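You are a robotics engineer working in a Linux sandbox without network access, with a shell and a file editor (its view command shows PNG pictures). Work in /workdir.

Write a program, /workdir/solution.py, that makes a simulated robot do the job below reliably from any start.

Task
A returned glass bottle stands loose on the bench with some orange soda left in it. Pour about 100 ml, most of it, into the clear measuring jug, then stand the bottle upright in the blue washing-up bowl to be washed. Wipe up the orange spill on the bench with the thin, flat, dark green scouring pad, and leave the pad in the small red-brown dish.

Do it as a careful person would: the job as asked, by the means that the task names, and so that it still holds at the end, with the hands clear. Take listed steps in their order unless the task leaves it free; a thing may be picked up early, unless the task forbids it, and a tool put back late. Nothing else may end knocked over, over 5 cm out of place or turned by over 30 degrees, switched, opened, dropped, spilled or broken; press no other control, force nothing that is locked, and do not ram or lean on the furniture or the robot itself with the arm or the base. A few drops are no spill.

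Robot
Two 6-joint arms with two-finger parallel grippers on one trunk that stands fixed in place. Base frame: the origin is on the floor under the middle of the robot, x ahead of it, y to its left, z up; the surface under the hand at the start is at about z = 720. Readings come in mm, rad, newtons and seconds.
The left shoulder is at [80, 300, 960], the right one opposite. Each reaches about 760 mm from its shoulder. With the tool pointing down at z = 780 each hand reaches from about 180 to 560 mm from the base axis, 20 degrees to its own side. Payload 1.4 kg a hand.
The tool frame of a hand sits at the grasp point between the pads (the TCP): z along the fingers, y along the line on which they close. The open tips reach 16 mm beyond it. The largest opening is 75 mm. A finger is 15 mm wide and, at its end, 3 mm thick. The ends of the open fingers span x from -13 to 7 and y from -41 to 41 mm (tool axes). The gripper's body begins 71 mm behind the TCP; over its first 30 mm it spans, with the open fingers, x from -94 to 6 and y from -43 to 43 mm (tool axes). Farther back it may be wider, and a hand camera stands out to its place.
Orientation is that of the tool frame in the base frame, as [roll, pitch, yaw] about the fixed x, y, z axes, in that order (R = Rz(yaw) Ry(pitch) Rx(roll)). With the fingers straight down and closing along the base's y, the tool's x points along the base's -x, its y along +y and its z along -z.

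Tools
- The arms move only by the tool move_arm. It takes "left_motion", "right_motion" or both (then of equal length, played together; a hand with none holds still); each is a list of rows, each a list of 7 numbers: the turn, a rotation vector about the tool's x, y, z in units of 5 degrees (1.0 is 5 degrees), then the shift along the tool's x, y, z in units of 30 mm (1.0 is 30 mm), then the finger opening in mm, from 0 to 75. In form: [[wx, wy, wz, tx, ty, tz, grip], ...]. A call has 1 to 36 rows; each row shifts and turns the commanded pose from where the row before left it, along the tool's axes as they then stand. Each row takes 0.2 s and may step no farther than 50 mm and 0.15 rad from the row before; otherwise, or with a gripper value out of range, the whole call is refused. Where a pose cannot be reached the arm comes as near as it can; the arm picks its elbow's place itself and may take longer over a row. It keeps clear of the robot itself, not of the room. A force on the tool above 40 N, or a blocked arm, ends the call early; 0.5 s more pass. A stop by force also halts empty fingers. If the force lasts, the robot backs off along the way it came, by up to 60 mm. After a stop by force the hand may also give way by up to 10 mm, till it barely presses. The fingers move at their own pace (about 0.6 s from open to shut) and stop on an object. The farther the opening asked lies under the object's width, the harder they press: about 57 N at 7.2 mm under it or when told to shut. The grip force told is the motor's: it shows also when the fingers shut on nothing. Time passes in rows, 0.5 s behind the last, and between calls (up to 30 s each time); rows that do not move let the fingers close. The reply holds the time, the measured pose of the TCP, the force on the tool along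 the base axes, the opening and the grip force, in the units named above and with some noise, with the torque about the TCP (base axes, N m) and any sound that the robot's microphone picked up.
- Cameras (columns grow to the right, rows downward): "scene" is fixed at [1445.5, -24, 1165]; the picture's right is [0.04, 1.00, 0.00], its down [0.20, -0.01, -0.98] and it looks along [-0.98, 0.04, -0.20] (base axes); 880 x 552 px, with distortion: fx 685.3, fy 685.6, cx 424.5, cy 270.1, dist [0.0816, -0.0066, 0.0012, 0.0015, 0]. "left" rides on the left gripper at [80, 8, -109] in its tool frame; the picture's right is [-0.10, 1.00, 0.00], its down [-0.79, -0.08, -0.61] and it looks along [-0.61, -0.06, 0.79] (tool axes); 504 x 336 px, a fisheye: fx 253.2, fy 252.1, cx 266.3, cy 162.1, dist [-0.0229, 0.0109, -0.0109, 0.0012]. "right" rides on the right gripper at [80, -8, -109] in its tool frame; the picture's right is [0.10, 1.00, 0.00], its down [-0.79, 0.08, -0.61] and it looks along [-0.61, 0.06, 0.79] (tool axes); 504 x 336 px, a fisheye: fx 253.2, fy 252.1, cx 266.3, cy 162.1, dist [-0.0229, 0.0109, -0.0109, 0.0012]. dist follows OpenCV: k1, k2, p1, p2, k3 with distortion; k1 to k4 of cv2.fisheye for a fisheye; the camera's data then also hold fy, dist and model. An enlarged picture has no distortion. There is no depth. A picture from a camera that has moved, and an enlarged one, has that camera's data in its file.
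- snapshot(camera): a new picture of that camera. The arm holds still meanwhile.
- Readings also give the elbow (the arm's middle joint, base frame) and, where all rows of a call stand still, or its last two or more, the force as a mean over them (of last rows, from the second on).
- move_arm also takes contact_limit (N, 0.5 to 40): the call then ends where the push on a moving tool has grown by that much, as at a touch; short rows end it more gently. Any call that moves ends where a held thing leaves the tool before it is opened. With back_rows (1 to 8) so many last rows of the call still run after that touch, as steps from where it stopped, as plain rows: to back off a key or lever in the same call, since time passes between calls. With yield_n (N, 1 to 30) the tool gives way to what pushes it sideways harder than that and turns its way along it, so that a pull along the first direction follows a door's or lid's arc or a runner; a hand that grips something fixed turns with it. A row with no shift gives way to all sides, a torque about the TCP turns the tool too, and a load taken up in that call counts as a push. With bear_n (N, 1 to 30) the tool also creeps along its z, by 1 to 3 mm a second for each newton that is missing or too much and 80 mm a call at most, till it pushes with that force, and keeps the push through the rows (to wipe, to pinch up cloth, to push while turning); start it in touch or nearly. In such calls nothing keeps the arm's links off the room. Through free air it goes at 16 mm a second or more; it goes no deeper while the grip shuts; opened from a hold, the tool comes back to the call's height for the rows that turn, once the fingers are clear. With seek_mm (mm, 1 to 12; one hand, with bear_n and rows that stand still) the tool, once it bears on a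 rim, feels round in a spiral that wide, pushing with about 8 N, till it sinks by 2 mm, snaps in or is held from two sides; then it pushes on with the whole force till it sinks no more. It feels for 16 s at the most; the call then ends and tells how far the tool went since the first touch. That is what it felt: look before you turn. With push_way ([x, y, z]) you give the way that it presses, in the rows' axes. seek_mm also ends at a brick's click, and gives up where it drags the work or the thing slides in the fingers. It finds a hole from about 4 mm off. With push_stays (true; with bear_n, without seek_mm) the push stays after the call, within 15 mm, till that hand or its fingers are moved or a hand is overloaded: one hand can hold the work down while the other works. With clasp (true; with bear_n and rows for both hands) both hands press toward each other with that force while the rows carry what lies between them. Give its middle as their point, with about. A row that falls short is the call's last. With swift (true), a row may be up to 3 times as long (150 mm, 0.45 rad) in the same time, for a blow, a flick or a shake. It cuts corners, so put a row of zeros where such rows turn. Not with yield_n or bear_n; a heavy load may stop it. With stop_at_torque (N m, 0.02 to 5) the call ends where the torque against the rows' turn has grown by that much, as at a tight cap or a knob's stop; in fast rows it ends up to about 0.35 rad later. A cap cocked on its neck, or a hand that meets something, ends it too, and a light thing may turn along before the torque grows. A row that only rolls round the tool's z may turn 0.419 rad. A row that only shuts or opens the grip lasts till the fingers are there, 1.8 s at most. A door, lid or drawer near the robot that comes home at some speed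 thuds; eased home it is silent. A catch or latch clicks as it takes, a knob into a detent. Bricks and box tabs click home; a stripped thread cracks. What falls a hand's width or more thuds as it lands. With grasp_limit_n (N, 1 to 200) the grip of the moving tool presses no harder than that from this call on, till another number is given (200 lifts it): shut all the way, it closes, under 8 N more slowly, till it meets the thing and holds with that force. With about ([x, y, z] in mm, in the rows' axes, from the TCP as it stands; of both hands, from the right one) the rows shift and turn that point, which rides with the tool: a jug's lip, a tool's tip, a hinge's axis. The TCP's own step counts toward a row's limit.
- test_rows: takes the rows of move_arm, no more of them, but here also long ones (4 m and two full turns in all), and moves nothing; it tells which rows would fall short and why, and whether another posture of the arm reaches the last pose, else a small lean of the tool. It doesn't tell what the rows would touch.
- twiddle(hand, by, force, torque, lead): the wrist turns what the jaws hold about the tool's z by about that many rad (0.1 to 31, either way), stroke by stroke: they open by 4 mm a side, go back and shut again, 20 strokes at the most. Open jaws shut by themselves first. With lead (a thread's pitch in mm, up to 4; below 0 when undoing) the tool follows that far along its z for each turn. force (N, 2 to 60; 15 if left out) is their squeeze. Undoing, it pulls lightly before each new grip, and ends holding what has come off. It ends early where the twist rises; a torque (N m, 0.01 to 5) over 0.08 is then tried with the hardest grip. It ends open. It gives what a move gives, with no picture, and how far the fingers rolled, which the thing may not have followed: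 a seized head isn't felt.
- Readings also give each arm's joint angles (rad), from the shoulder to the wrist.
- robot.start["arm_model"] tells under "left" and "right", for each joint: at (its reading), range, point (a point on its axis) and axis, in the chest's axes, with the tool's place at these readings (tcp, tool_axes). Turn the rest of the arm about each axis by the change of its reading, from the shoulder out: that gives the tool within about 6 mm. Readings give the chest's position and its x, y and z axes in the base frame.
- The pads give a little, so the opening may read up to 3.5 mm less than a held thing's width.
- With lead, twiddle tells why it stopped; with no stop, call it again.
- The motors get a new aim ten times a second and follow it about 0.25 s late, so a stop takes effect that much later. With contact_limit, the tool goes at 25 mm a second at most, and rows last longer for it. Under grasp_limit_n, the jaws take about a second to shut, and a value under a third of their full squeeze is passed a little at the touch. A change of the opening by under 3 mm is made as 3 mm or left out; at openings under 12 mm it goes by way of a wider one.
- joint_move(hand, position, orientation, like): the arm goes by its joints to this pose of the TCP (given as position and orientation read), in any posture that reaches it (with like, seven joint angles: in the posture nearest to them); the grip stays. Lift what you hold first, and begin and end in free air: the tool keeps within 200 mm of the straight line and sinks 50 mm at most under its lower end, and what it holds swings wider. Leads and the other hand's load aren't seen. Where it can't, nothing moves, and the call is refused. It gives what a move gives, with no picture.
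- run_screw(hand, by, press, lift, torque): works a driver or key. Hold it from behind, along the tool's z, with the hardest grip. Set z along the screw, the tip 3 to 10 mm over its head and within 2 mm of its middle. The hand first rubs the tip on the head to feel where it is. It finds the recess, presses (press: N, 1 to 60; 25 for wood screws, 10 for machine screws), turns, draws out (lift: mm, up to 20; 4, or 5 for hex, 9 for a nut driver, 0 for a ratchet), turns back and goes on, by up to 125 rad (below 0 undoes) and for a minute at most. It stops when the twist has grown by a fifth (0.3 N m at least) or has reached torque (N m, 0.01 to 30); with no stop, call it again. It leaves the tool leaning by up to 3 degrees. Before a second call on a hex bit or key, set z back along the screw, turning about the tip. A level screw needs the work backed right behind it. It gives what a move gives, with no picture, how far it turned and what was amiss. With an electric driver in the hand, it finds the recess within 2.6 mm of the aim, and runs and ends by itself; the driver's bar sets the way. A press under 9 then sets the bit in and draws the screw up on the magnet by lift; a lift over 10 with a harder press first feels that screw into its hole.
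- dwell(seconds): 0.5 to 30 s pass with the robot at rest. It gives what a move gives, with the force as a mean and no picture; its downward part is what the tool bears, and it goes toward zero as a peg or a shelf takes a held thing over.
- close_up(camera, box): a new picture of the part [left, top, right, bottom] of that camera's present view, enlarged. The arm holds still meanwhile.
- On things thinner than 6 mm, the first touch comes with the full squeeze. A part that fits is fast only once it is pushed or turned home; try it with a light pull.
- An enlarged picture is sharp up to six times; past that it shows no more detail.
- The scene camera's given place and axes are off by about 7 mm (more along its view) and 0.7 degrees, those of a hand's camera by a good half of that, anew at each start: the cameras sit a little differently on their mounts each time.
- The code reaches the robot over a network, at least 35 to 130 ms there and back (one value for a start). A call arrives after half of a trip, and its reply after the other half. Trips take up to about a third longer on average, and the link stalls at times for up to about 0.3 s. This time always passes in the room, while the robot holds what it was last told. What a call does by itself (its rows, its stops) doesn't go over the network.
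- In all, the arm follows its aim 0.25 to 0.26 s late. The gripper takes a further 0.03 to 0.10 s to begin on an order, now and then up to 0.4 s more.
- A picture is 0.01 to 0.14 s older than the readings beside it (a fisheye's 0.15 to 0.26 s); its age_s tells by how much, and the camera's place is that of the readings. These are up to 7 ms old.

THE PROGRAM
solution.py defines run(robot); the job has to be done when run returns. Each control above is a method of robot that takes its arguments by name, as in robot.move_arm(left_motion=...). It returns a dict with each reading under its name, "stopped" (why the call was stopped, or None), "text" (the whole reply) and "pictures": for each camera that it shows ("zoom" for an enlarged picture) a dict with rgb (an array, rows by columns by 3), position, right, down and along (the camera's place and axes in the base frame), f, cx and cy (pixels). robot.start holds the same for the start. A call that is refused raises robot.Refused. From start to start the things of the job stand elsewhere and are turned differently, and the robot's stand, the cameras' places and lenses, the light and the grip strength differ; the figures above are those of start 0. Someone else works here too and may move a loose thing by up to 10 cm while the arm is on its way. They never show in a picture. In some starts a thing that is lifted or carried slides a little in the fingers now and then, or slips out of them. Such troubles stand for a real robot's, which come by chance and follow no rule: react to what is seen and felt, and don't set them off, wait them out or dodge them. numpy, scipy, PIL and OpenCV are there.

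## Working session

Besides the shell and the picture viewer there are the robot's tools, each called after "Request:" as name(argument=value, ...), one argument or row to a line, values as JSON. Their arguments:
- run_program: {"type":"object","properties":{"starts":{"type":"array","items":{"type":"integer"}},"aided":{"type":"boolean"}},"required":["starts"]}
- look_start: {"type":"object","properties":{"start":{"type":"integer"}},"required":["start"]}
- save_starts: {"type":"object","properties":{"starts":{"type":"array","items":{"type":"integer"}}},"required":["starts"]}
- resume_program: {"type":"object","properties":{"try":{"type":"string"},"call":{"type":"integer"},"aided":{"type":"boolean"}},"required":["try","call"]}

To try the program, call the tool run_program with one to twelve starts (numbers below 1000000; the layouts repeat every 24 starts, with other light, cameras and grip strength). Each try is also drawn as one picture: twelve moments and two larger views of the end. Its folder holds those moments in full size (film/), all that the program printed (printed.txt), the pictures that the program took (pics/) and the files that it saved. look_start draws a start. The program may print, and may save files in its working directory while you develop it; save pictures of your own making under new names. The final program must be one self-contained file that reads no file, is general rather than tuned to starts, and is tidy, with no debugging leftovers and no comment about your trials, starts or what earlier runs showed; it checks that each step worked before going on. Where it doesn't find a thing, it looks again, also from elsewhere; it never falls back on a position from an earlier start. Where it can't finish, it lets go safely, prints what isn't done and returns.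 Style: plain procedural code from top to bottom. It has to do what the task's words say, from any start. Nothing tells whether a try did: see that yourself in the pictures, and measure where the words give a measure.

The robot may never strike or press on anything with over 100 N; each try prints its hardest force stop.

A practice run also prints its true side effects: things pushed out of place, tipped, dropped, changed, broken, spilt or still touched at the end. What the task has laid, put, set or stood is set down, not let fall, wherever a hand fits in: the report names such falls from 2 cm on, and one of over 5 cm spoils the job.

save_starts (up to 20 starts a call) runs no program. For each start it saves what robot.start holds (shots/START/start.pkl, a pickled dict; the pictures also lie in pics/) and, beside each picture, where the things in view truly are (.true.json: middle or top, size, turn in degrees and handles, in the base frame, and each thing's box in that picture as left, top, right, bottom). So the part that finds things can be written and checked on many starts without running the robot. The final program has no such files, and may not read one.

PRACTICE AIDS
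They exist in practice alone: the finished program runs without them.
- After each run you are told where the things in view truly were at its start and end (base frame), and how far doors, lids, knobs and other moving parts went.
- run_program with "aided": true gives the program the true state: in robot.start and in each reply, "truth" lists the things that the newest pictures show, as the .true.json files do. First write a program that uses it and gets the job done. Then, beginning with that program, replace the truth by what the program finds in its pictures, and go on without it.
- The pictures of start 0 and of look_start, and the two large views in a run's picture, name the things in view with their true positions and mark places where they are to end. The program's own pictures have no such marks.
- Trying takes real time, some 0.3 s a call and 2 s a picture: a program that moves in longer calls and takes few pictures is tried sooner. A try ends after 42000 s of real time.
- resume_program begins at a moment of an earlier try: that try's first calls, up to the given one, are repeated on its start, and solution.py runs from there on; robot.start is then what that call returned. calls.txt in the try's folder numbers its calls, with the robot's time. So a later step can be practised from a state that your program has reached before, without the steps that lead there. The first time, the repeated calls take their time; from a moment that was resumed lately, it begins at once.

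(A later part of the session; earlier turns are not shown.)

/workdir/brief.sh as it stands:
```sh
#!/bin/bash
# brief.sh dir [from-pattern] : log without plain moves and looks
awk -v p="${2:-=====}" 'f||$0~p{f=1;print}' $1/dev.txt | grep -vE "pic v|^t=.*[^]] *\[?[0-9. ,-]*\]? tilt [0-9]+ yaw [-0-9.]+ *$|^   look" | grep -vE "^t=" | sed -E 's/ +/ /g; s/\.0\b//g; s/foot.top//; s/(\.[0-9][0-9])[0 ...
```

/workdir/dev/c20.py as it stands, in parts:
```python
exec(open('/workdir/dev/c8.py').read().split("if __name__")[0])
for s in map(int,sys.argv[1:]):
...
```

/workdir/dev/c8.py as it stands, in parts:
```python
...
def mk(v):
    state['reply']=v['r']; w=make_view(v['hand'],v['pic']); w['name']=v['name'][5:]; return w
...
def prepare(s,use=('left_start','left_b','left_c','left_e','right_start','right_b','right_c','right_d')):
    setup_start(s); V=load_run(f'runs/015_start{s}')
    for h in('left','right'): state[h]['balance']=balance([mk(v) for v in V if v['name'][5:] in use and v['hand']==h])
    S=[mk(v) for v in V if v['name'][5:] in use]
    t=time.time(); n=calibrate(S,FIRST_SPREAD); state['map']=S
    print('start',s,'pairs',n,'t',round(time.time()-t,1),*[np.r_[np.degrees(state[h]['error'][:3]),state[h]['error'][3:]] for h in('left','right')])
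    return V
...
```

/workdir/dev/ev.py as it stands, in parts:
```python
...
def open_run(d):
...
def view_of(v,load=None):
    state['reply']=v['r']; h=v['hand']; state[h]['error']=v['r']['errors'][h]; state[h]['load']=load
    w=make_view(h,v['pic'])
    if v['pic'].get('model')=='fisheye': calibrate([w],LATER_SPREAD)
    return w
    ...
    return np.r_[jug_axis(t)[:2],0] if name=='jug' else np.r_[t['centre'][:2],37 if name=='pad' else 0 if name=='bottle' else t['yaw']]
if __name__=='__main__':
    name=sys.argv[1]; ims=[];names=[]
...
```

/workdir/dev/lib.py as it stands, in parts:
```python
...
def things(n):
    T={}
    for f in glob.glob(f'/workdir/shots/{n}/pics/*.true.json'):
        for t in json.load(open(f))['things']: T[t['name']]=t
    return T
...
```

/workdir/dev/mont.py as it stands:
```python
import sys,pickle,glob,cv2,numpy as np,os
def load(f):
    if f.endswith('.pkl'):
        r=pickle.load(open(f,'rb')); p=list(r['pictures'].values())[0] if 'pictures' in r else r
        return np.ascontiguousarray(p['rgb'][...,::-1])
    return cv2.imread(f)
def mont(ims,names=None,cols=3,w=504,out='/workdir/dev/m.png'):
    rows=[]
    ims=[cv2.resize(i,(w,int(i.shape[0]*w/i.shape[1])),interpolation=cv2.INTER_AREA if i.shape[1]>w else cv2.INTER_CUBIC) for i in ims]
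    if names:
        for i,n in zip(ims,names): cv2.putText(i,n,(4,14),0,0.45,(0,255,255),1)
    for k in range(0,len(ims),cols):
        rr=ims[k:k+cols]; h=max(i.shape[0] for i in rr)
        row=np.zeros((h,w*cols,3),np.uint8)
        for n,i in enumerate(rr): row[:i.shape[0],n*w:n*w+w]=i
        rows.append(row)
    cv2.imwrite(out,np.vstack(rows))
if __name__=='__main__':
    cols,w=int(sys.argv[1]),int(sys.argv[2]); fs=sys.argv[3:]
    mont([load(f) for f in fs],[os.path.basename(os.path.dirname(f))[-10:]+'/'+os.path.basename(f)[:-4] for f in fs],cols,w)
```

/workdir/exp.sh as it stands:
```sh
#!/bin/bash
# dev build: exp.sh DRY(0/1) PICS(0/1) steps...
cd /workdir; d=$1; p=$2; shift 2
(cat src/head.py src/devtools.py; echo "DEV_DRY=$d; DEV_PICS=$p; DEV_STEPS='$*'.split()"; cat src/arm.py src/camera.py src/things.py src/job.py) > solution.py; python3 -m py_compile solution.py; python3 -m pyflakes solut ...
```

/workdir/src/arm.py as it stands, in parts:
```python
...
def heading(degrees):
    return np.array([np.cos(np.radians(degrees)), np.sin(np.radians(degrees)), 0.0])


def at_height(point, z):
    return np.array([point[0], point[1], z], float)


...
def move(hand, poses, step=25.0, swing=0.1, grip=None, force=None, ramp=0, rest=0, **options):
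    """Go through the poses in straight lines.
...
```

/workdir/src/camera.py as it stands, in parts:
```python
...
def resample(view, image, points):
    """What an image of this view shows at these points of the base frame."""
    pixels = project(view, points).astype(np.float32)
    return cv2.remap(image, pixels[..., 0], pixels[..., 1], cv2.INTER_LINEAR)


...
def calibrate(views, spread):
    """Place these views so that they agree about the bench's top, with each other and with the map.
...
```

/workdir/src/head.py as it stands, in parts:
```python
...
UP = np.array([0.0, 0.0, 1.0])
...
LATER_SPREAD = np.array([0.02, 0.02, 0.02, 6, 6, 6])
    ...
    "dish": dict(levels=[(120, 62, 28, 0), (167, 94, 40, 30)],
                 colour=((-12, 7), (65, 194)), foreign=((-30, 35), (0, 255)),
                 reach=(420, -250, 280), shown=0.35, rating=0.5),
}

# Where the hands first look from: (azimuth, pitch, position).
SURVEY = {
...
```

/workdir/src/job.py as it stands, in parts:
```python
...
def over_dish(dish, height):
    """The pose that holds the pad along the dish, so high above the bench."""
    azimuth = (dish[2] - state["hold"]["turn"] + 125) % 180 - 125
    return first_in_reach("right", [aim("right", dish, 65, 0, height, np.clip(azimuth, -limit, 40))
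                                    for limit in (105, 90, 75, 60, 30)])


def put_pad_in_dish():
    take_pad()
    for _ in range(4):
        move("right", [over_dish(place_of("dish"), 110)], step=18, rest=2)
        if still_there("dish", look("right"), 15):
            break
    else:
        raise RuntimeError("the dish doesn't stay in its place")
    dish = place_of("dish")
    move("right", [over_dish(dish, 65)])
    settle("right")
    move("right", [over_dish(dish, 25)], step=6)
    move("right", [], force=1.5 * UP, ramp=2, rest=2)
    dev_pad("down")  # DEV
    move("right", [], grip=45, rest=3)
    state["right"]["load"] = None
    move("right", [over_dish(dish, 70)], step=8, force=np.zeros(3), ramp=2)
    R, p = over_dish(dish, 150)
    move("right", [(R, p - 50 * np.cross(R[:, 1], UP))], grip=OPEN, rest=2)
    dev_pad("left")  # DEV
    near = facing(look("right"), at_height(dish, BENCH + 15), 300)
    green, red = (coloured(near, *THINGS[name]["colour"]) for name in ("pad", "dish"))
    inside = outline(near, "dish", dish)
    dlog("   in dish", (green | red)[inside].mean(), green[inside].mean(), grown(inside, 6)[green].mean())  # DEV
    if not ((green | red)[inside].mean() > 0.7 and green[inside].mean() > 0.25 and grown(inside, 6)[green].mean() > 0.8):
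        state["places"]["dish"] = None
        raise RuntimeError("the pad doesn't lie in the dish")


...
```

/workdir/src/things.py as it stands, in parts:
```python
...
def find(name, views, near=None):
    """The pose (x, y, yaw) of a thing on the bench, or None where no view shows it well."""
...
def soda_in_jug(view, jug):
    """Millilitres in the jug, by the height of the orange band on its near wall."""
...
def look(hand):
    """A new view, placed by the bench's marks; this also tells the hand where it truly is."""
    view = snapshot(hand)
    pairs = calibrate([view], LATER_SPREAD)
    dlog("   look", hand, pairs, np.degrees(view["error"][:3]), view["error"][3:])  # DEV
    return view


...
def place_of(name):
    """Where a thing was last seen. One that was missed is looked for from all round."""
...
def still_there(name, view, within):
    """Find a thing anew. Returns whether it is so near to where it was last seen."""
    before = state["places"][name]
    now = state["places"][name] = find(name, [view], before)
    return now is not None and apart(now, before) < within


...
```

View /workdir/dev/m.png

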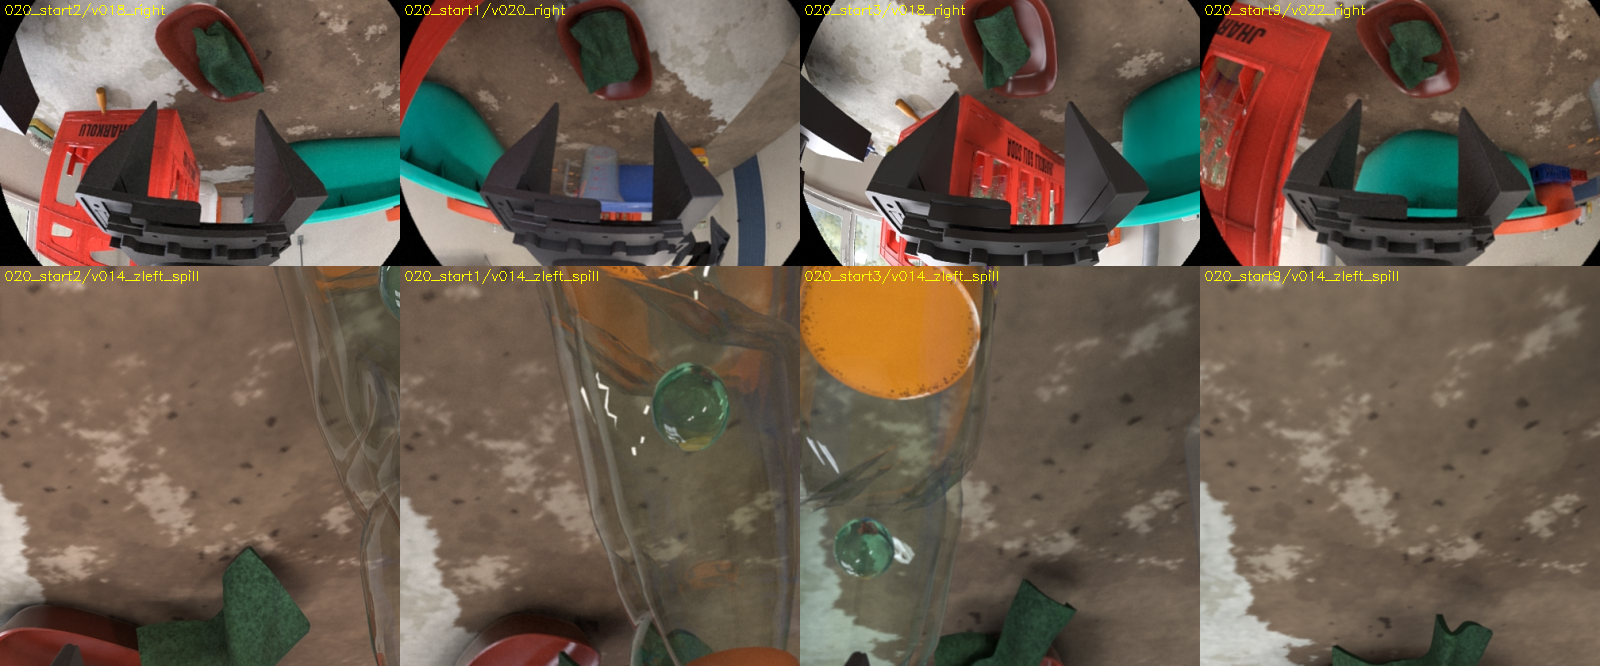

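```bash
cd /workdir; for s in 1 3 9; do grep -B2 "find dish" runs/020_start$s/dev.txt | grep "pic v" | tr '\n' ' '; echo; done; python3 dev/ev.py dish 020_start1:15,17 020_start3:15 020_start9:15,17,19 020_start2:15
```

```text
   pic v015_right    pic v016_right    pic v017_right 
   pic v015_right 
   pic v015_right    pic v016_right    pic v017_right    pic v018_right    pic v019_right 
['020_start1 15 r0.75', '[ 4.8 -1.  -0.5]']
['020_start1 17 r0.74', '[ 5.4 -0.7 -1.2]']
['020_start3 15 r0.66', '[-13.1  -3.3  -3.1]']
['020_start9 15 r0.80', '[-1.3  0.7 -2.6]']
['020_start9 17 r0.84', '[ 0.   0.  -2.3]']
['020_start9 19 r0.86', '[ 0.   0.  -2.3]']
['020_start2 15 r0.49', '']
```

View /workdir/dev/m.png

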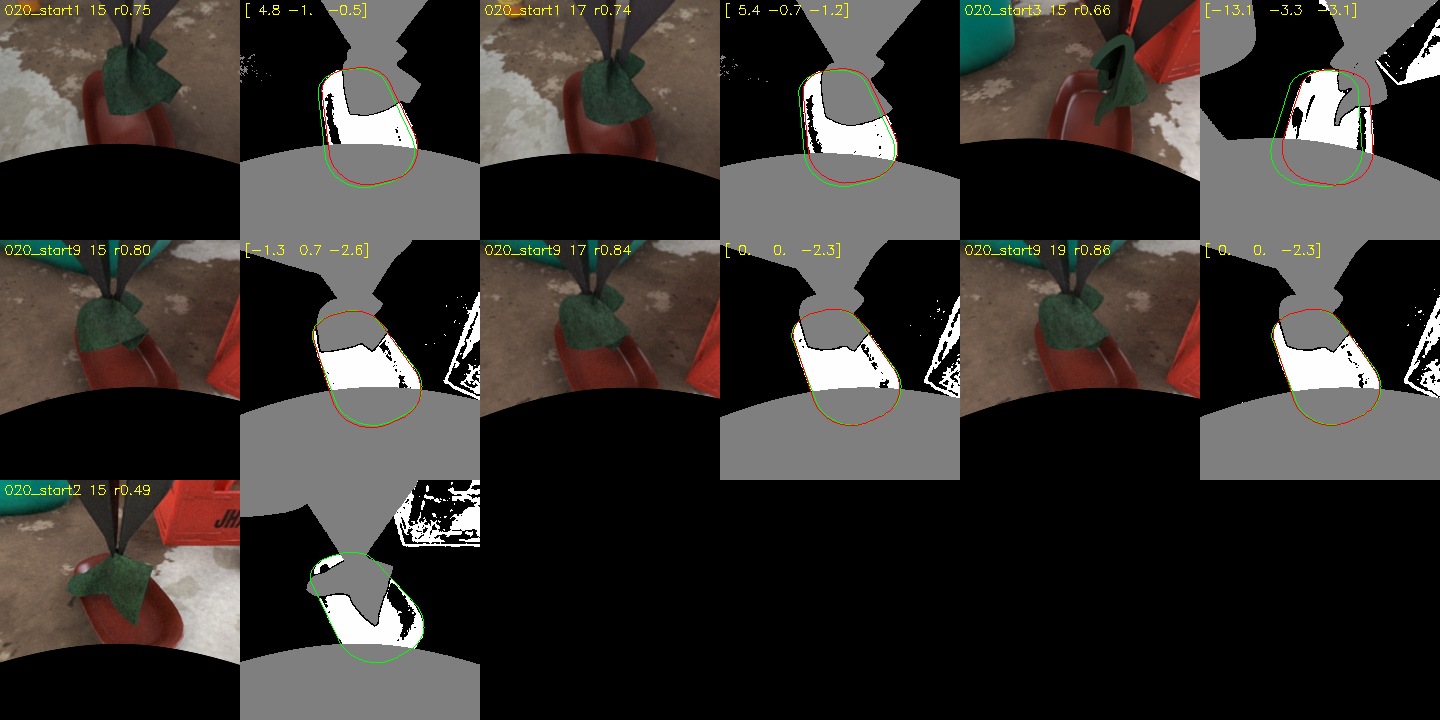

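```bash
cd /workdir; python3 - <<'EOF'
def sub(f,a,b,n=1):
    s=open(f).read(); assert s.count(a)>=1,(f,a); open(f,'w').write(s.replace(a,b) if n==0 else s.replace(a,b,n))
J='src/job.py'; T='src/things.py'; H='src/head.py'
sub(H,'(65, 194)','(65, 207)')
sub(H,'shown=0.35, rating=0.5','shown=0.55, rating=0.55')
sub(J,'''        move("right", [over_dish(place_of("dish"), 110)], step=18, rest=2)
        if still_there("dish", look("right"), 15):
            break''','''        R, p = over_dish(place_of("dish"), 130)
        aside = R[:, 1] * np.sign(R[:, 1] @ heading(105))
        move("right", [(R, p + 110 * aside - 25 * np.cross(R[:, 1], UP))], step=18, rest=2)
        if still_there("dish", look("right"), 25):
            break''')
sub(J,'''    move("right", [over_dish(dish, 65)])
''','''    move("right", [over_dish(dish, 100), over_dish(dish, 70)], step=18)
''')
EOF
python3 dev/c8.py 0 1 3 8 14 23 > dev/reg_after.txt
cat > dev/reg.py <<'EOF'
import re,numpy as np
t=open(f'/workdir/dev/reg_after.txt').read()
for n in('bottle','jug','bowl','pad','dish'):
    m=re.findall(n+r' (-?\d+),(-?\d+)(?:,(-?\d+)d)? r([\d.]+)',t); e=np.array([np.hypot(int(a),int(b)) for a,b,_,_ in m]); r=np.array([float(x[3]) for x in m])
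    print(' ',n,len(m),'err med/max',np.median(e).round(),np.sort(e)[-4:].round(),'their ratings',r[np.argsort(e)[-4:]],'rating med',np.median(r))
EOF
python3 dev/reg.py; ./exp.sh 0 1 pour_soda put_bottle_in_bowl check_bottle_upright wipe_spill put_pad_in_dish
```

```text
  bottle 71 err med/max 3.0 [ 6.  6. 13. 14.] their ratings [0.93 0.57 0.92 0.8 ] rating med 0.74
  jug 61 err med/max 9.0 [18. 18. 21. 22.] their ratings [0.64 0.7  0.82 0.95] rating med 0.86
  bowl 42 err med/max 13.0 [ 35.  36.  87. 150.] their ratings [0.94 0.77 0.61 0.7 ] rating med 0.88
  pad 72 err med/max 8.0 [16. 16. 19. 42.] their ratings [0.96 0.96 0.73 0.78] rating med 0.925
  dish 54 err med/max 5.0 [14. 14. 15. 16.] their ratings [0.86 0.81 0.88 0.71] rating med 0.905
```

Request:
run_program(
  starts=[21,3],
  aided=true,
)

```text
start 21: the program ran to its end; ended at 220 s after 156 calls; force stops 0; side effects: none; picture: runs/021_start21/film.png
truly, at the start (base frame, mm): spare bottle middle [424.0, 119.0, 834.0], turned 91.0 degrees; measuring jug middle [710.0, -3.0, 792.0], turned -45.0 degrees; washing up bowl middle [806.0, 240.0, 795.0], turned -45.0 degrees; scouring pad middle [689.0, -175.0, 723.0], its own corners [[714.0, -99.0, 723.0], [614.0, -174.0, 723.0], [663.0, -248.0, 725.0], [762.0, -173.0, 723.0]], 100% lying open; soap dish middle [426.0, -258.0, 735.0], turned 109.0 degrees; clean bottle middle [388.0, -455.0, 842.0], turned 83.0 degrees; clean bottle middle [325.0, -489.0, 842.0], turned -36.0 degrees; clean bottle middle [421.0, -518.0, 842.0], turned 111.0 degrees; marble opener middle [258.0, -428.0, 729.0], turned -176.0 degrees; clean bottle middle [359.0, -550.0, 842.0], turned -13.0 degrees; clean bottle middle [454.0,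 -578.0, 842.0], turned 124.0 degrees; clean bottle middle [394.0, -612.0, 842.0], turned -57.0 degrees; clean bottle middle [487.0, -637.0, 842.0], turned 122.0 degrees; clean bottle middle [331.0, -644.0, 842.0], turned -65.0 degrees; clean bottle crate middle [379.0, -658.0, 895.0], turned -61.0 degrees; clean bottle middle [425.0, -672.0, 842.0], turned -14.0 degrees
truly, at the end (base frame, mm): spare bottle middle [715.0, 264.0, 838.0], turned 113.0 degrees; measuring jug middle [710.0, -3.0, 792.0], turned -45.0 degrees; washing up bowl middle [806.0, 240.0, 795.0], turned -45.0 degrees; scouring pad middle [425.0, -266.0, 732.0], its own corners [[446.0, -312.0, 727.0], [437.0, -205.0, 727.0], [393.0, -256.0, 727.0], [409.0, -301.0, 726.0]], 61% lying open; soap dish middle [426.0, -258.0, 735.0], turned 109.0 degrees; clean bottle middle [388.0, -455.0, 842.0], turned 83.0 degrees; clean bottle middle [325.0, -489.0, 842.0], turned -36.0 degrees; marble opener middle [258.0, -428.0, 729.0], turned -176.0 degrees; clean bottle middle [421.0, -518.0, 842.0], turned 111.0 degrees; clean bottle middle [359.0, -550.0, 842.0], turned -13.0 degrees; clean bottle middle [454.0, -578.0, 842.0], turned 124.0 degrees; clean bottle middle [394.0, -612.0, 842.0], turned -57.0 degrees; clean bottle middle [487.0, -637.0, 842.0], turned 122.0 degrees; clean bottle middle [331.0, -644.0, 842.0], turned -65.0 degrees; clean bottle crate middle [379.0, -658.0, 895.0], turned -61.0 degrees
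The jug holds 97 ml.
The job is done.

start 3: the program ran to its end; ended at 226 s after 164 calls; force stops 0; side effects: none; picture: runs/021_start3/film.png
truly, at the start (base frame, mm): spare bottle middle [401.0, 91.0, 834.0], turned 43.0 degrees; measuring jug middle [591.0, -40.0, 792.0], turned 148.0 degrees; washing up bowl middle [771.0, 205.0, 795.0], turned -45.0 degrees; scouring pad middle [654.0, -210.0, 723.0], its own corners [[679.0, -134.0, 723.0], [579.0, -209.0, 723.0], [627.0, -283.0, 725.0], [727.0, -208.0, 723.0]], 100% lying open; soap dish middle [470.0, -327.0, 735.0], turned 93.0 degrees; clean bottle middle [353.0, -490.0, 842.0], turned 83.0 degrees; clean bottle middle [290.0, -524.0, 842.0], turned -36.0 degrees; clean bottle middle [385.0, -553.0, 842.0], turned 111.0 degrees; marble opener middle [223.0, -463.0, 729.0], turned -176.0 degrees; clean bottle middle [324.0, -585.0, 842.0], turned -13.0 degrees; clean bottle middle [419.0, -614.0, 842.0], turned 124.0 degrees; clean bottle middle [358.0, -647.0, 842.0], turned -57.0 degrees; clean bottle middle [452.0, -673.0, 842.0], turned 122.0 degrees; clean bottle middle [295.0, -679.0, 842.0], turned -65.0 degrees; clean bottle crate middle [343.0, -694.0, 895.0], turned -61.0 degrees; clean bottle middle [390.0, -707.0, 842.0], turned -14.0 degrees
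truly, at the end (base frame, mm): spare bottle middle [689.0, 207.0, 838.0], turned 69.0 degrees; measuring jug middle [591.0, -40.0, 792.0], turned 149.0 degrees; washing up bowl middle [771.0, 205.0, 795.0], turned -45.0 degrees; scouring pad middle [464.0, -325.0, 737.0], its own corners [[475.0, -344.0, 729.0], [488.0, -280.0, 757.0], [478.0, -282.0, 727.0], [437.0, -372.0, 737.0]], 49% lying open; soap dish middle [466.0, -327.0, 735.0], turned 94.0 degrees; clean bottle middle [353.0, -490.0, 842.0], turned 83.0 degrees; clean bottle middle [385.0, -553.0, 842.0], turned 111.0 degrees; clean bottle middle [290.0, -524.0, 842.0], turned -36.0 degrees; marble opener middle [223.0, -463.0, 729.0], turned -176.0 degrees; clean bottle middle [419.0, -614.0, 842.0], turned 124.0 degrees; clean bottle middle [324.0, -585.0, 842.0], turned -13.0 degrees; clean bottle middle [358.0, -647.0, 842.0], turned -57.0 degrees; clean bottle middle [452.0, -673.0, 842.0], turned 122.0 degrees; clean bottle crate middle [343.0, -694.0, 895.0], turned -61.0 degrees; clean bottle middle [390.0, -707.0, 842.0], turned -14.0 degrees; clean bottle middle [295.0, -679.0, 842.0], turned -65.0 degrees
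The jug holds 101 ml.
The job is done.
```

```bash
cd /workdir; for s in 21 3; do ./brief.sh runs/021_start$s "=====" 110 | grep -v "^ pour"; grep "   pour" runs/021_start$s/dev.txt | awk '{printf "%s:%s(%s) ",$2,$3,$4}'; echo; echo; done
```

```text
===== survey 0
survey 28 [ 0.4 0.54 -0.31 -2.22 -0.58 -4.52] [-1.13 3.31 1.57 -1.07 -5.68 0.43]
 find bottle [430.63 119.46 0. ] 0.88 true [424. 119.] 91
 find jug [708.83 12.15 0. ] 0.98 true [696.92 10.08] -45
 find bowl [817.63 234.45 138.33] 0.92 true [806. 240.] -45
 find pad [ 699. -170.27 38.35] 0.95 true [ 689. -175.] None
 find dish [ 437.03 -254.96 -70.66] 0.98 true [ 426. -258.] 109
spill (4992, array([490.19, -55.99, 720. ]))
===== pour_soda 16.4
 find bottle [430.6 119.05 0. ] 0.76 true [424. 119.] 91
 find bottle [430.66 119.51 0. ] 0.93 true [424. 119.] 91
 BOTTLE lifted [424, 120, 889] tilt 1  [775, 1003] in tool [-16.01 -1.83 -15.01]
 find jug [708.73 12.83 0. ] 0.93 true [696.92 10.08] -45
 find jug [708.73 12.83 0. ] 0.9 true [696.92 10.08] -45
 BOTTLE poured [710, 135, 941] tilt 95  [894, 989] in tool [-19.59 -1.72 -10.7 ]
 calm 97.2
 BOTTLE over floor [425, 119, 858] tilt 0  [744, 972] in tool [-16.7 -1.88 -14.23]
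 BOTTLE on floor [427, 119, 834] tilt 0  [720, 948] in tool [-18.76 -1.32 -13.46]
 BOTTLE let go [427, 119, 834] tilt 0  [720, 948] in tool [-22.29 -1. -13.58]
===== put_bottle_in_bowl 99.9
 find bottle [433.52 120.28 0. ] 0.73 true [427. 119.] 90
 find bottle [433.52 120.28 0. ] 0.85 true [427. 119.] 90
 BOTTLE lifted [429, 120, 886] tilt 1  [772, 1001] in tool [66.18 -1.95 37.48]
 BOTTLE before rim [566, 253, 1021] tilt 1  [906, 1135] in tool [65.38 -3.02 36.98]
 find bowl [806.15 262.03 -23.71] 0.89 true [806. 240.] -45
 BOTTLE before rim [548, 273, 1021] tilt 1  [907, 1136] in tool [66.09 -3.36 36.91]
 find bowl [805.32 262.05 -21.63] 0.88 true [806. 240.] -45
 BOTTLE over bowl [654, 269, 1033] tilt 1  [918, 1148] in tool [66.99 -2.23 37.31]
 find bowl [805.32 262.05 157.88] 0.89 true [806. 240.] -45
 BOTTLE over floor [708, 266, 858] tilt 1  [744, 973] in tool [67.53 -1.95 38.92]
 BOTTLE on floor [714, 266, 838] tilt 1  [724, 953] in tool [65.28 -0.95 37.58]
 BOTTLE let go [715, 264, 838] tilt 0  [724, 952] in tool [59.01 -2.35 39.3 ]
===== check_bottle_upright 143.3
 seal 0.07
 BOTTLE end [715, 264, 838] tilt 0  [724, 952] in tool [-54.31 -1.93 274.51]
===== wipe_spill 145.3
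 spill 4992 [490.19 -55.99 720. ] now 5184 [491.19 -56.37 720. ]
 find pad [ 697.85 -171.07 37.55] 0.95 true [ 689. -175.] None
 find pad [ 698.4 -170.87 37.9 ] 0.94 true [ 689. -175.] None
 pad held 6.5
 wet 0 1
===== put_pad_in_dish 200.3
 find dish [ 437.03 -254.96 109.69] 0.91 true [ 426. -258.] 109
 PAD down [424, -264, 732] 746 0.5 dish [426, -258, 735] 109
 PAD left [425, -266, 732] 747 0.61 dish [426, -258, 735] 109
 in dish 0.88 0.40 1
1.0:0(0.0) 2.0:0(0.0) 3.0:0(0.0) 4.0:0(0.0) 5.0:0(0.0) 6.0:0(0.0) 7.0:0(0.0) 8.0:0(0.0) 9.0:0(0.0) 10.0:0(0.0) 11.0:0(0.0) 12.0:46(25.6) 12.0:36(7.9) 12.0:54(15.0) 12.0:46(3.6) 13.0:66(12.7) 13.0:54(0.0) 14.0:56(1.1) 15.0:85(16.9) 

===== survey 0
survey 26 [ 0.32 1.15 1.99 -4.46 -2.68 0.09] [ 0.71 1.84 -0.38 2.37 1.13 -4.28]
 find bottle [401.15 90.64 0. ] 0.75 true [401. 91.] 43
 find jug [603.22 -52.76 0. ] 0.94 true [606.69 -49.8 ] 148
 find bowl [776.57 222.09 45. ] 0.94 true [771. 205.] -45
 find pad [ 647.5 -222.03 31.14] 0.97 true [ 654. -210.] None
 find dish [ 456.06 -329.28 -89.16] 0.94 true [ 470. -327.] 93
spill (4368, array([441.72, -96.96, 720. ]))
===== pour_soda 16.7
 find bottle [400.25 90.39 0. ] 0.75 true [401. 91.] 43
 find bottle [401.61 89.78 0. ] 0.92 true [401. 91.] 43
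 BOTTLE lifted [400, 88, 889] tilt 1  [774, 1003] in tool [-19.54 -2.41 -8.75]
 find jug [600.61 -53.28 0. ] 0.96 true [606.69 -49.8 ] 148
 find jug [601.16 -52.7 0. ] 0.89 true [606.69 -49.8 ] 148
 BOTTLE poured [601, 56, 942] tilt 91  [903, 981] in tool [-29.85 -0.53 -16.53]
 calm 34.4
 BOTTLE poured [602, 56, 944] tilt 95  [897, 992] in tool [-30.62 0.25 -16.46]
 calm 101.1
 BOTTLE over floor [402, 89, 857] tilt 1  [743, 972] in tool [-19.69 -2.78 -8.41]
 BOTTLE on floor [402, 88, 834] tilt 0  [720, 948] in tool [-22.07 -3.38 -7.82]
 BOTTLE let go [402, 88, 834] tilt 0  [720, 948] in tool [-27.52 -3.05 -8. ]
===== put_bottle_in_bowl 107.8
 find bottle [401.36 87.07 0. ] 0.73 true [402. 88.] 45
 find bottle [401.29 86.75 0. ] 0.81 true [402. 88.] 45
 BOTTLE lifted [402, 84, 888] tilt 1  [773, 1003] in tool [63.78 -2.75 41.92]
 BOTTLE before rim [524, 237, 1022] tilt 1  [908, 1137] in tool [ 65.42 -10.43 38.59]
 find bowl [781.08 201.04 136.25] 0.9 true [771. 205.] -45
 BOTTLE over bowl [641, 214, 1025] tilt 1  [910, 1139] in tool [65.29 -8.25 39.63]
 find bowl [781.08 201.04 135.75] 0.9 true [771. 205.] -45
 BOTTLE over floor [687, 206, 860] tilt 1  [746, 975] in tool [66.49 -8.69 39.59]
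 BOTTLE on floor [689, 206, 838] tilt 1  [724, 953] in tool [64.26 -8.33 38.72]
 BOTTLE let go [689, 207, 838] tilt 0  [724, 952] in tool [61.5 -7.47 38.37]
===== check_bottle_upright 148.2
 seal 0.07
 BOTTLE end [689, 207, 838] tilt 0  [724, 952] in tool [-47.19 5.14 273.33]
===== wipe_spill 150.2
 spill 4368 [441.72 -96.96 720. ] now 4252 [442.32 -95.08 720. ]
 find pad [ 644.76 -219.51 35.27] 0.96 true [ 654. -210.] None
 find pad [ 644.76 -219.51 34.82] 0.95 true [ 654. -210.] None
 pad held 4.5
 wet 0 1
===== put_pad_in_dish 204.8
 find dish [ 457.03 -329.5 90.84] 0.88 true [ 470. -327.] 93
 PAD down [473, -326, 736] 768 0.42 dish [470, -327, 735] 93
 PAD left [464, -325, 737] 772 0.49 dish [466, -327, 735] 94
 in dish 0.81 0.25 1
1.0:0(0.0) 2.0:0(0.0) 3.0:0(0.0) 4.0:0(0.0) 5.0:0(0.0) 6.0:0(0.0) 7.0:0(0.0) 8.0:0(0.0) 9.0:0(0.0) 10.0:0(0.0) 11.0:0(0.0) 12.0:144(72.2) 10.0:30(0.0) 11.0:27(0.0) 12.0:40(6.9) 12.0:32(0.0) 13.0:44(6.5) 13.0:52(7.6) 13.0:56(6.0) 14.0:78(13.8) 14.0:72(3.6) 15.0:66(0.0) 16.0:95(14.7) 
```

View /workdir/runs/021_start21/film.png

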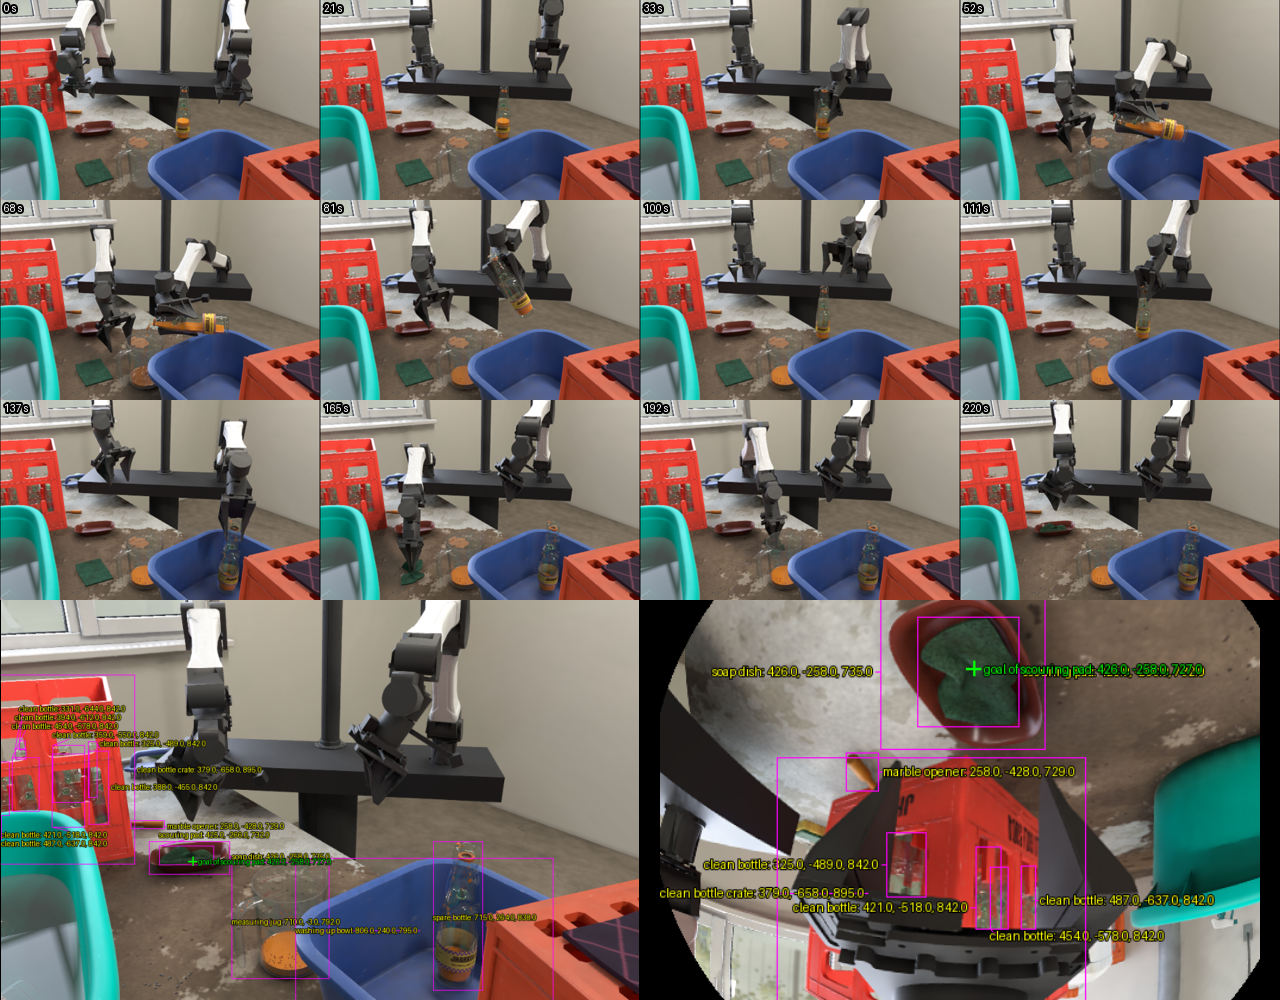

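```bash
cd /workdir; python3 dev/mont.py 7 215 $(ls runs/021_start21/v*_zright.pkl | tail -12) $(ls runs/021_start3/v*_zright.pkl | tail -16)
```

```text
(no output)
```

View /workdir/dev/m.png

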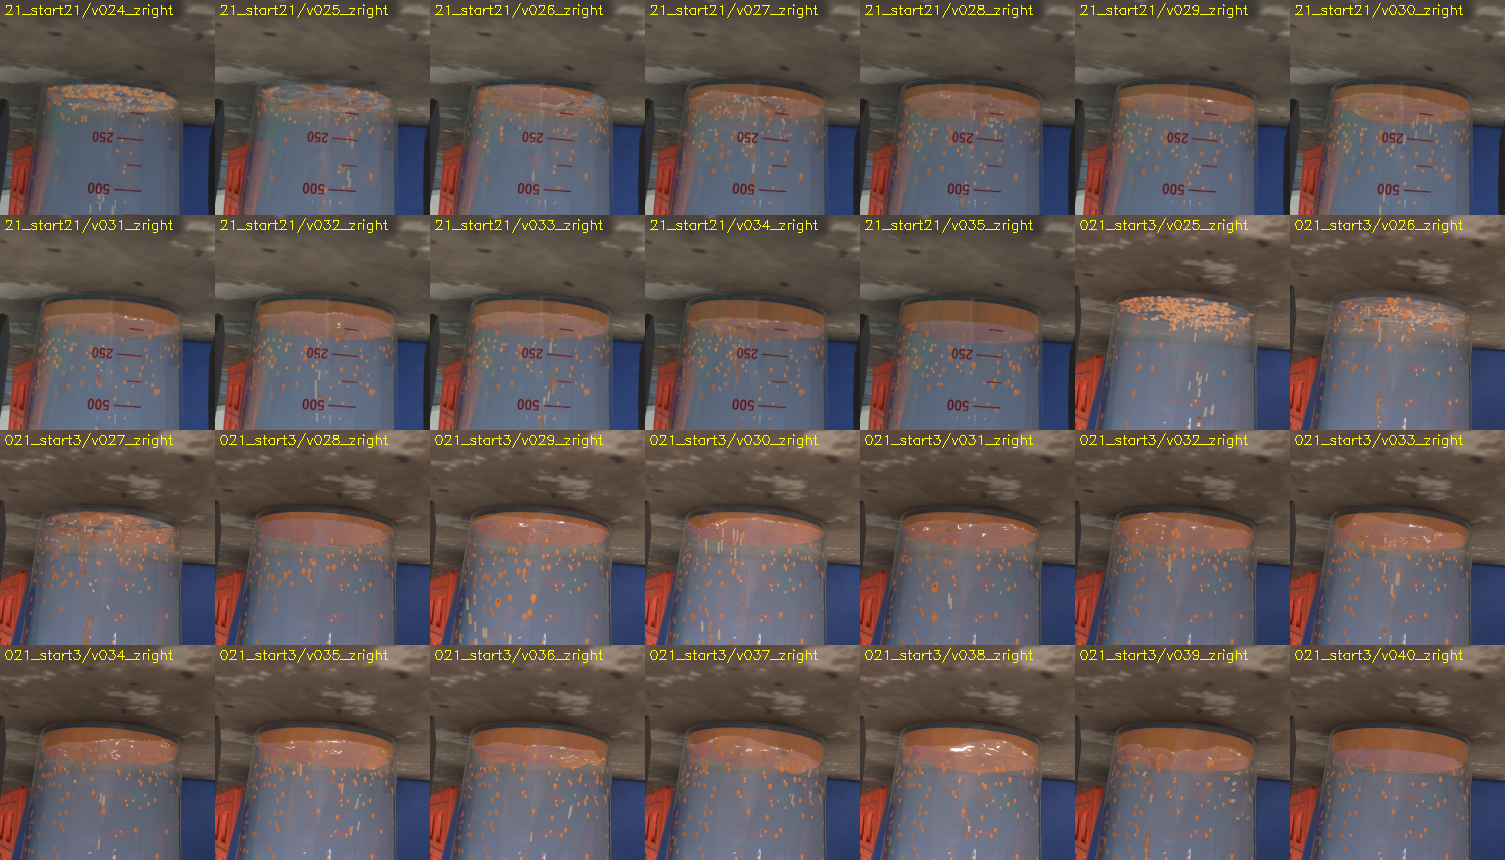

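```bash
cd /workdir; cat > dev/marks.py <<'EOF'
# marks.py run ... : unwrapped near wall of the jug in the last calm zoom, with mm scale; bottle before/after
exec(open('/workdir/dev/ev.py').read().split("if __name__")[0])
ims=[];names=[]
for d in sys.argv[1:]:
    V,s=open_run(d); z=[n for n in V if V[n]['name'].endswith('zright')]; v=V[z[-1]]; w=view_of(v)
    log=open(glob.glob('/workdir/runs/'+d+'*')[0]+'/dev.txt').read()
    import re
    jug=np.array([float(x) for x in re.findall(r'find jug \[([^\]]*)\]',log)[-1].split()])
    foot=at_height(jug,720); off=w['position']-foot; a0=np.degrees(np.arctan2(off[1],off[0]))
    zs=np.arange(75,-8,-0.2)
    wall=np.array([[foot+(50+0.075*(h-5))*heading(a0+a)+h*UP for a in np.arange(-50,50,0.25)] for h in zs])
    im=np.ascontiguousarray(resample(w,w['rgb'],wall)[...,::-1]); im=np.clip(im*1.5,0,255).astype(np.uint8)
    for h in range(0,75,5):
        y=int((75-h)/0.2); cv2.line(im,(0,y),(14,y),(255,255,255)); cv2.putText(im,str(h),(16,y+4),0,0.35,(255,255,255))
    ims.append(im); names.append(f"{d} {soda_in_jug(w,jug):.0f} ml")
mont(ims,names,4,400)
EOF
python3 dev/marks.py 021_start21 021_start3; python3 - <<'EOF'
import pickle
r=pickle.load(open('/workdir/runs/021_start21/v035_zright.pkl','rb'))
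for t in r['truth']:
    if t['name'] in('measuring jug','spare bottle'): print(t)
EOF
```

```text
{'name': 'spare bottle', 'centre': [709.0, 134.0, 933.0], 'size': [59.0, 56.0, 228.0], 'yaw': 158.0, 'tilt': 79, 'foot_top_z': [873.0, 994.0]}
{'name': 'measuring jug', 'centre': [710.0, -3.0, 792.0], 'size': [173.0, 120.0, 145.0], 'yaw': -45.0, 'tilt': 0, 'foot_top_z': [720.0, 865.0], 'handles': [[767.0, -60.0, 800.0]]}
```

View /workdir/dev/m.png

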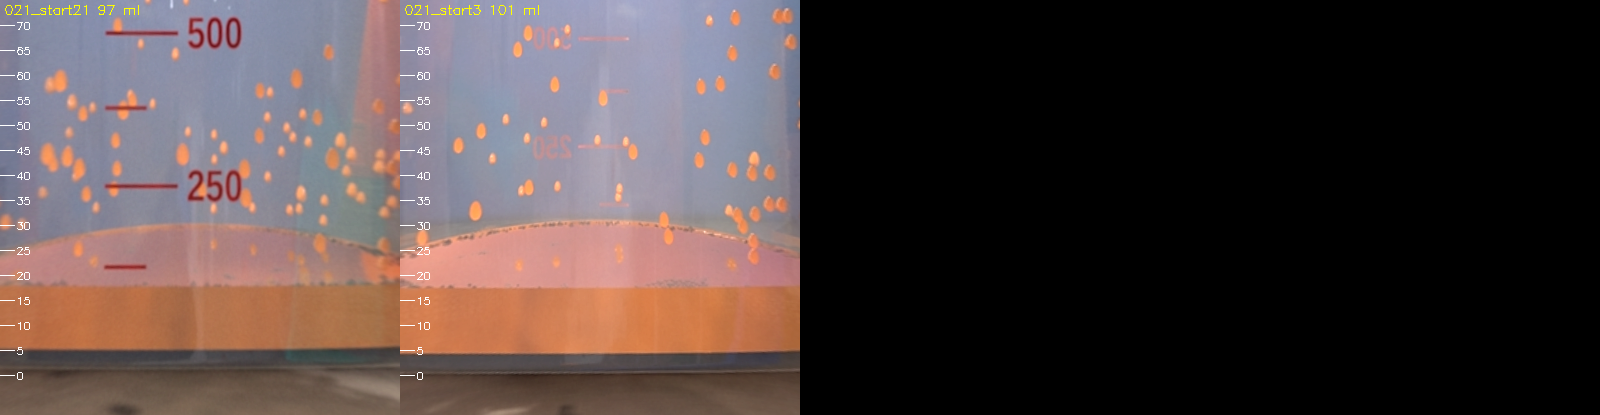

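```bash
cd /workdir; cat > dev/c21.py <<'EOF'
exec(open('/workdir/dev/c8.py').read().split("if __name__")[0])
exec(open('/workdir/dev/ev.py').read().split("if __name__")[0].split('\n',2)[2])
def strip(w,b):
    foot=at_height(b,720); off=w['position']-foot; a0=np.degrees(np.arctan2(off[1],off[0]))
    wall=np.array([[foot+26*heading(a0+a)+h*UP for a in np.arange(-60,60,1)] for h in np.arange(115,-5,-0.4)])
    im=np.ascontiguousarray(resample(w,w['rgb'],wall)[...,::-1])
    for h in range(0,115,10):
        y=int((115-h)/0.4); cv2.line(im,(0,y),(50,y),(255,255,255)); cv2.putText(im,str(h),(0,y-1),0,0.3,(255,255,255))
    return im
ims=[];names=[]
for s in (0,1,3,8,14,23):
    V=prepare(s); v=[v for v in V if v['name'].endswith('left_h')][0]; w=mk(v); calibrate([w],LATER_SPREAD)
    ims.append(strip(w,find('bottle',[w]))); names.append(str(s))
for d,ns in(('019_start2',[10]),('021_start21',[10,39]),('021_start3',[10,44])):
    V,s=open_run(d)
    for n in ns:
        w=view_of(V[n]); b=find('bottle',[w])
        if b is not None: ims.append(strip(w,b)); names.append(f'{s} v{n}')
mont(ims,names,11,130)
EOF
python3 dev/c21.py >/dev/null; grep -n "pic v\|find bottle" runs/021_start21/dev.txt | grep -B1 "find bottle" | cut -c1-40 | tr '\n' ' '; grep "^t=" runs/021_start21/dev.txt | awk '{print $1}' | sed -n 22,48p | tr '\n' ' '
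```

```text
17:   pic v008_right 19:   find bottle [430.63 119.46   0.  ] 28:   pic v009_left 30:   find bottle [430.6  119.05   0.  ] 32:   pic v010_left 34:   find bottle [430.66 119.51   0.  ] -- 136:   pic v037_left 138:   find bottle [433.52 120.28   0.   140:   pic v038_left 142:   find bottle [433.52 120.28   0.   t=51.4 t=52.4 t=53.8 t=54.6 t=55.5 t=56.4 t=57.3 t=58.2 t=59.2 t=60.1 t=61.0 t=61.9 t=62.8 t=63.7 t=64.7 t=65.5 t=66.5 t=67.4 t=68.3 t=69.2 t=70.1 t=73.6 t=78.4 t=80.6 t=83.2 t=87.4 t=89.1 Traceback (most recent call last):
  File "/workdir/dev/c21.py", line 13, in <module>
    ims.append(strip(w,find('bottle',[w]))); names.append(str(s))
               ~~~~~^^^^^^^^^^^^^^^^^^^^^^
  File "/workdir/dev/c21.py", line 4, in strip
    foot=at_height(b,720); off=w['position']-foot; a0=np.degrees(np.arctan2(off[1],off[0]))
  File "<string>", line 23, in at_height
TypeError: 'NoneType' object is not subscriptable
```

View /workdir/dev/m.png

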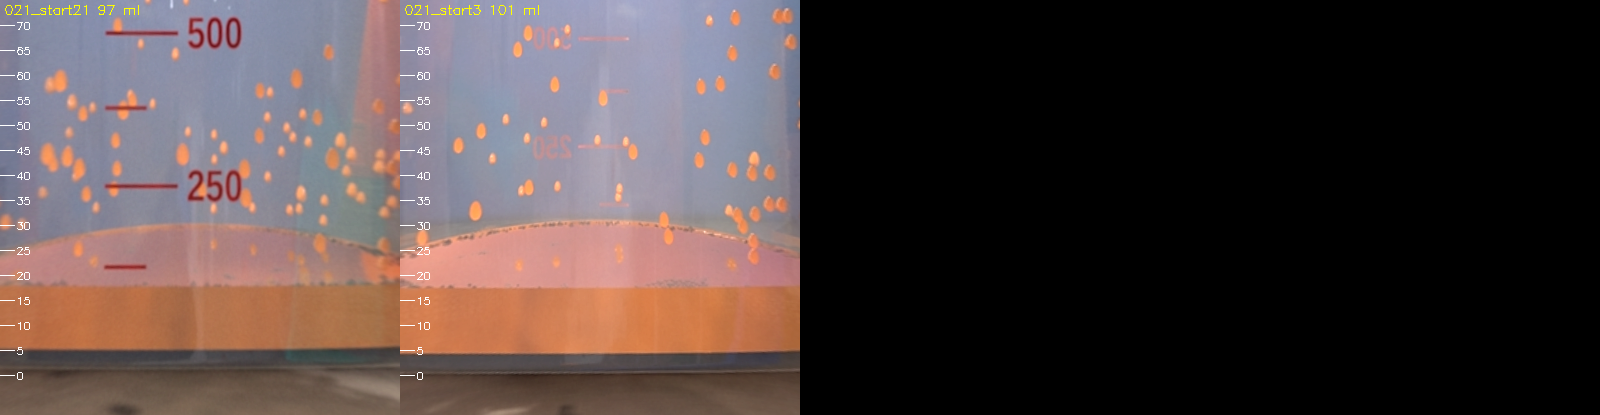

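```bash
cd /workdir; sed -i "s/left_h/left_g/; s/\[10,39\]/[10,38]/; s/\[10,44\]/[10,43]/" dev/c21.py; python3 dev/c21.py >/dev/null && echo ok
```

```text
Traceback (most recent call last):
  File "/workdir/dev/c21.py", line 13, in <module>
    ims.append(strip(w,find('bottle',[w]))); names.append(str(s))
               ~~~~~^^^^^^^^^^^^^^^^^^^^^^
  File "/workdir/dev/c21.py", line 4, in strip
    foot=at_height(b,720); off=w['position']-foot; a0=np.degrees(np.arctan2(off[1],off[0]))
  File "<string>", line 23, in at_height
TypeError: 'NoneType' object is not subscriptable
```

View /workdir/dev/m.png

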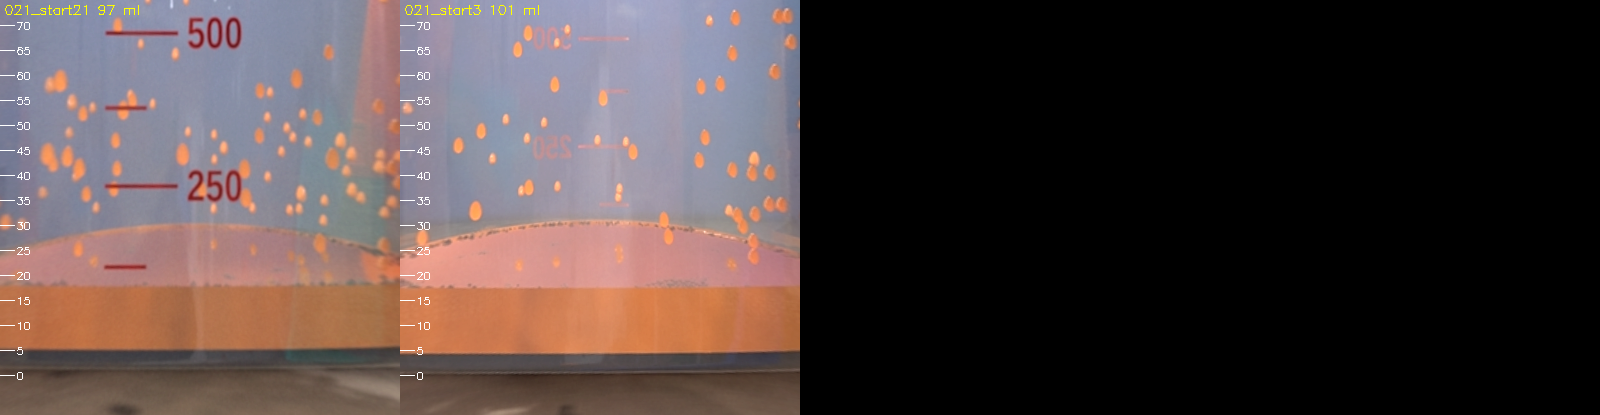

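```bash
cd /workdir; grep -E "^start|bottle" dev/reg_after.txt | sed -E 's/ \| .*//' | grep -E "^start|left_[fghi]" | sed -E 's/pairs.*//; s/ +/ /g' | tr '\n' ';'; sed -i "s/left_g/left_f/" dev/c21.py; python3 dev/c21.py >/dev/null && echo ok
```

```text
start 0 ; left_f 8 bottle 0,-3 r0.67; left_h 7 bottle 1,-4 r0.84; left_i 6 bottle 2,-4 r0.72;start 1 ; left_i 4 bottle 2,3 r0.79;start 3 ; left_f 8 bottle 1,-1 r0.82; left_h 6 bottle 1,-2 r0.95; left_i 6 bottle 1,-2 r0.95;start 8 ; left_h 8 bottle 0,1 r0.90; left_i 6 bottle 1,1 r0.83;start 14 ; left_h 6 bottle -2,-2 r0.83; left_i 4 bottle 4,-4 r0.93;start 23 ; left_f 8 bottle -1,4 r0.64; left_h 6 bottle 0,3 r0.85; left_i 7 bottle 2,2 r0.88;Traceback (most recent call last):
  File "/workdir/dev/c21.py", line 13, in <module>
    ims.append(strip(w,find('bottle',[w]))); names.append(str(s))
               ~~~~~^^^^^^^^^^^^^^^^^^^^^^
  File "/workdir/dev/c21.py", line 4, in strip
    foot=at_height(b,720); off=w['position']-foot; a0=np.degrees(np.arctan2(off[1],off[0]))
  File "<string>", line 23, in at_height
TypeError: 'NoneType' object is not subscriptable
```

```bash
cd /workdir; sed -i "s/left_f/left_i/" dev/c21.py; python3 dev/c21.py >/dev/null && echo ok
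```

```text
ok
```

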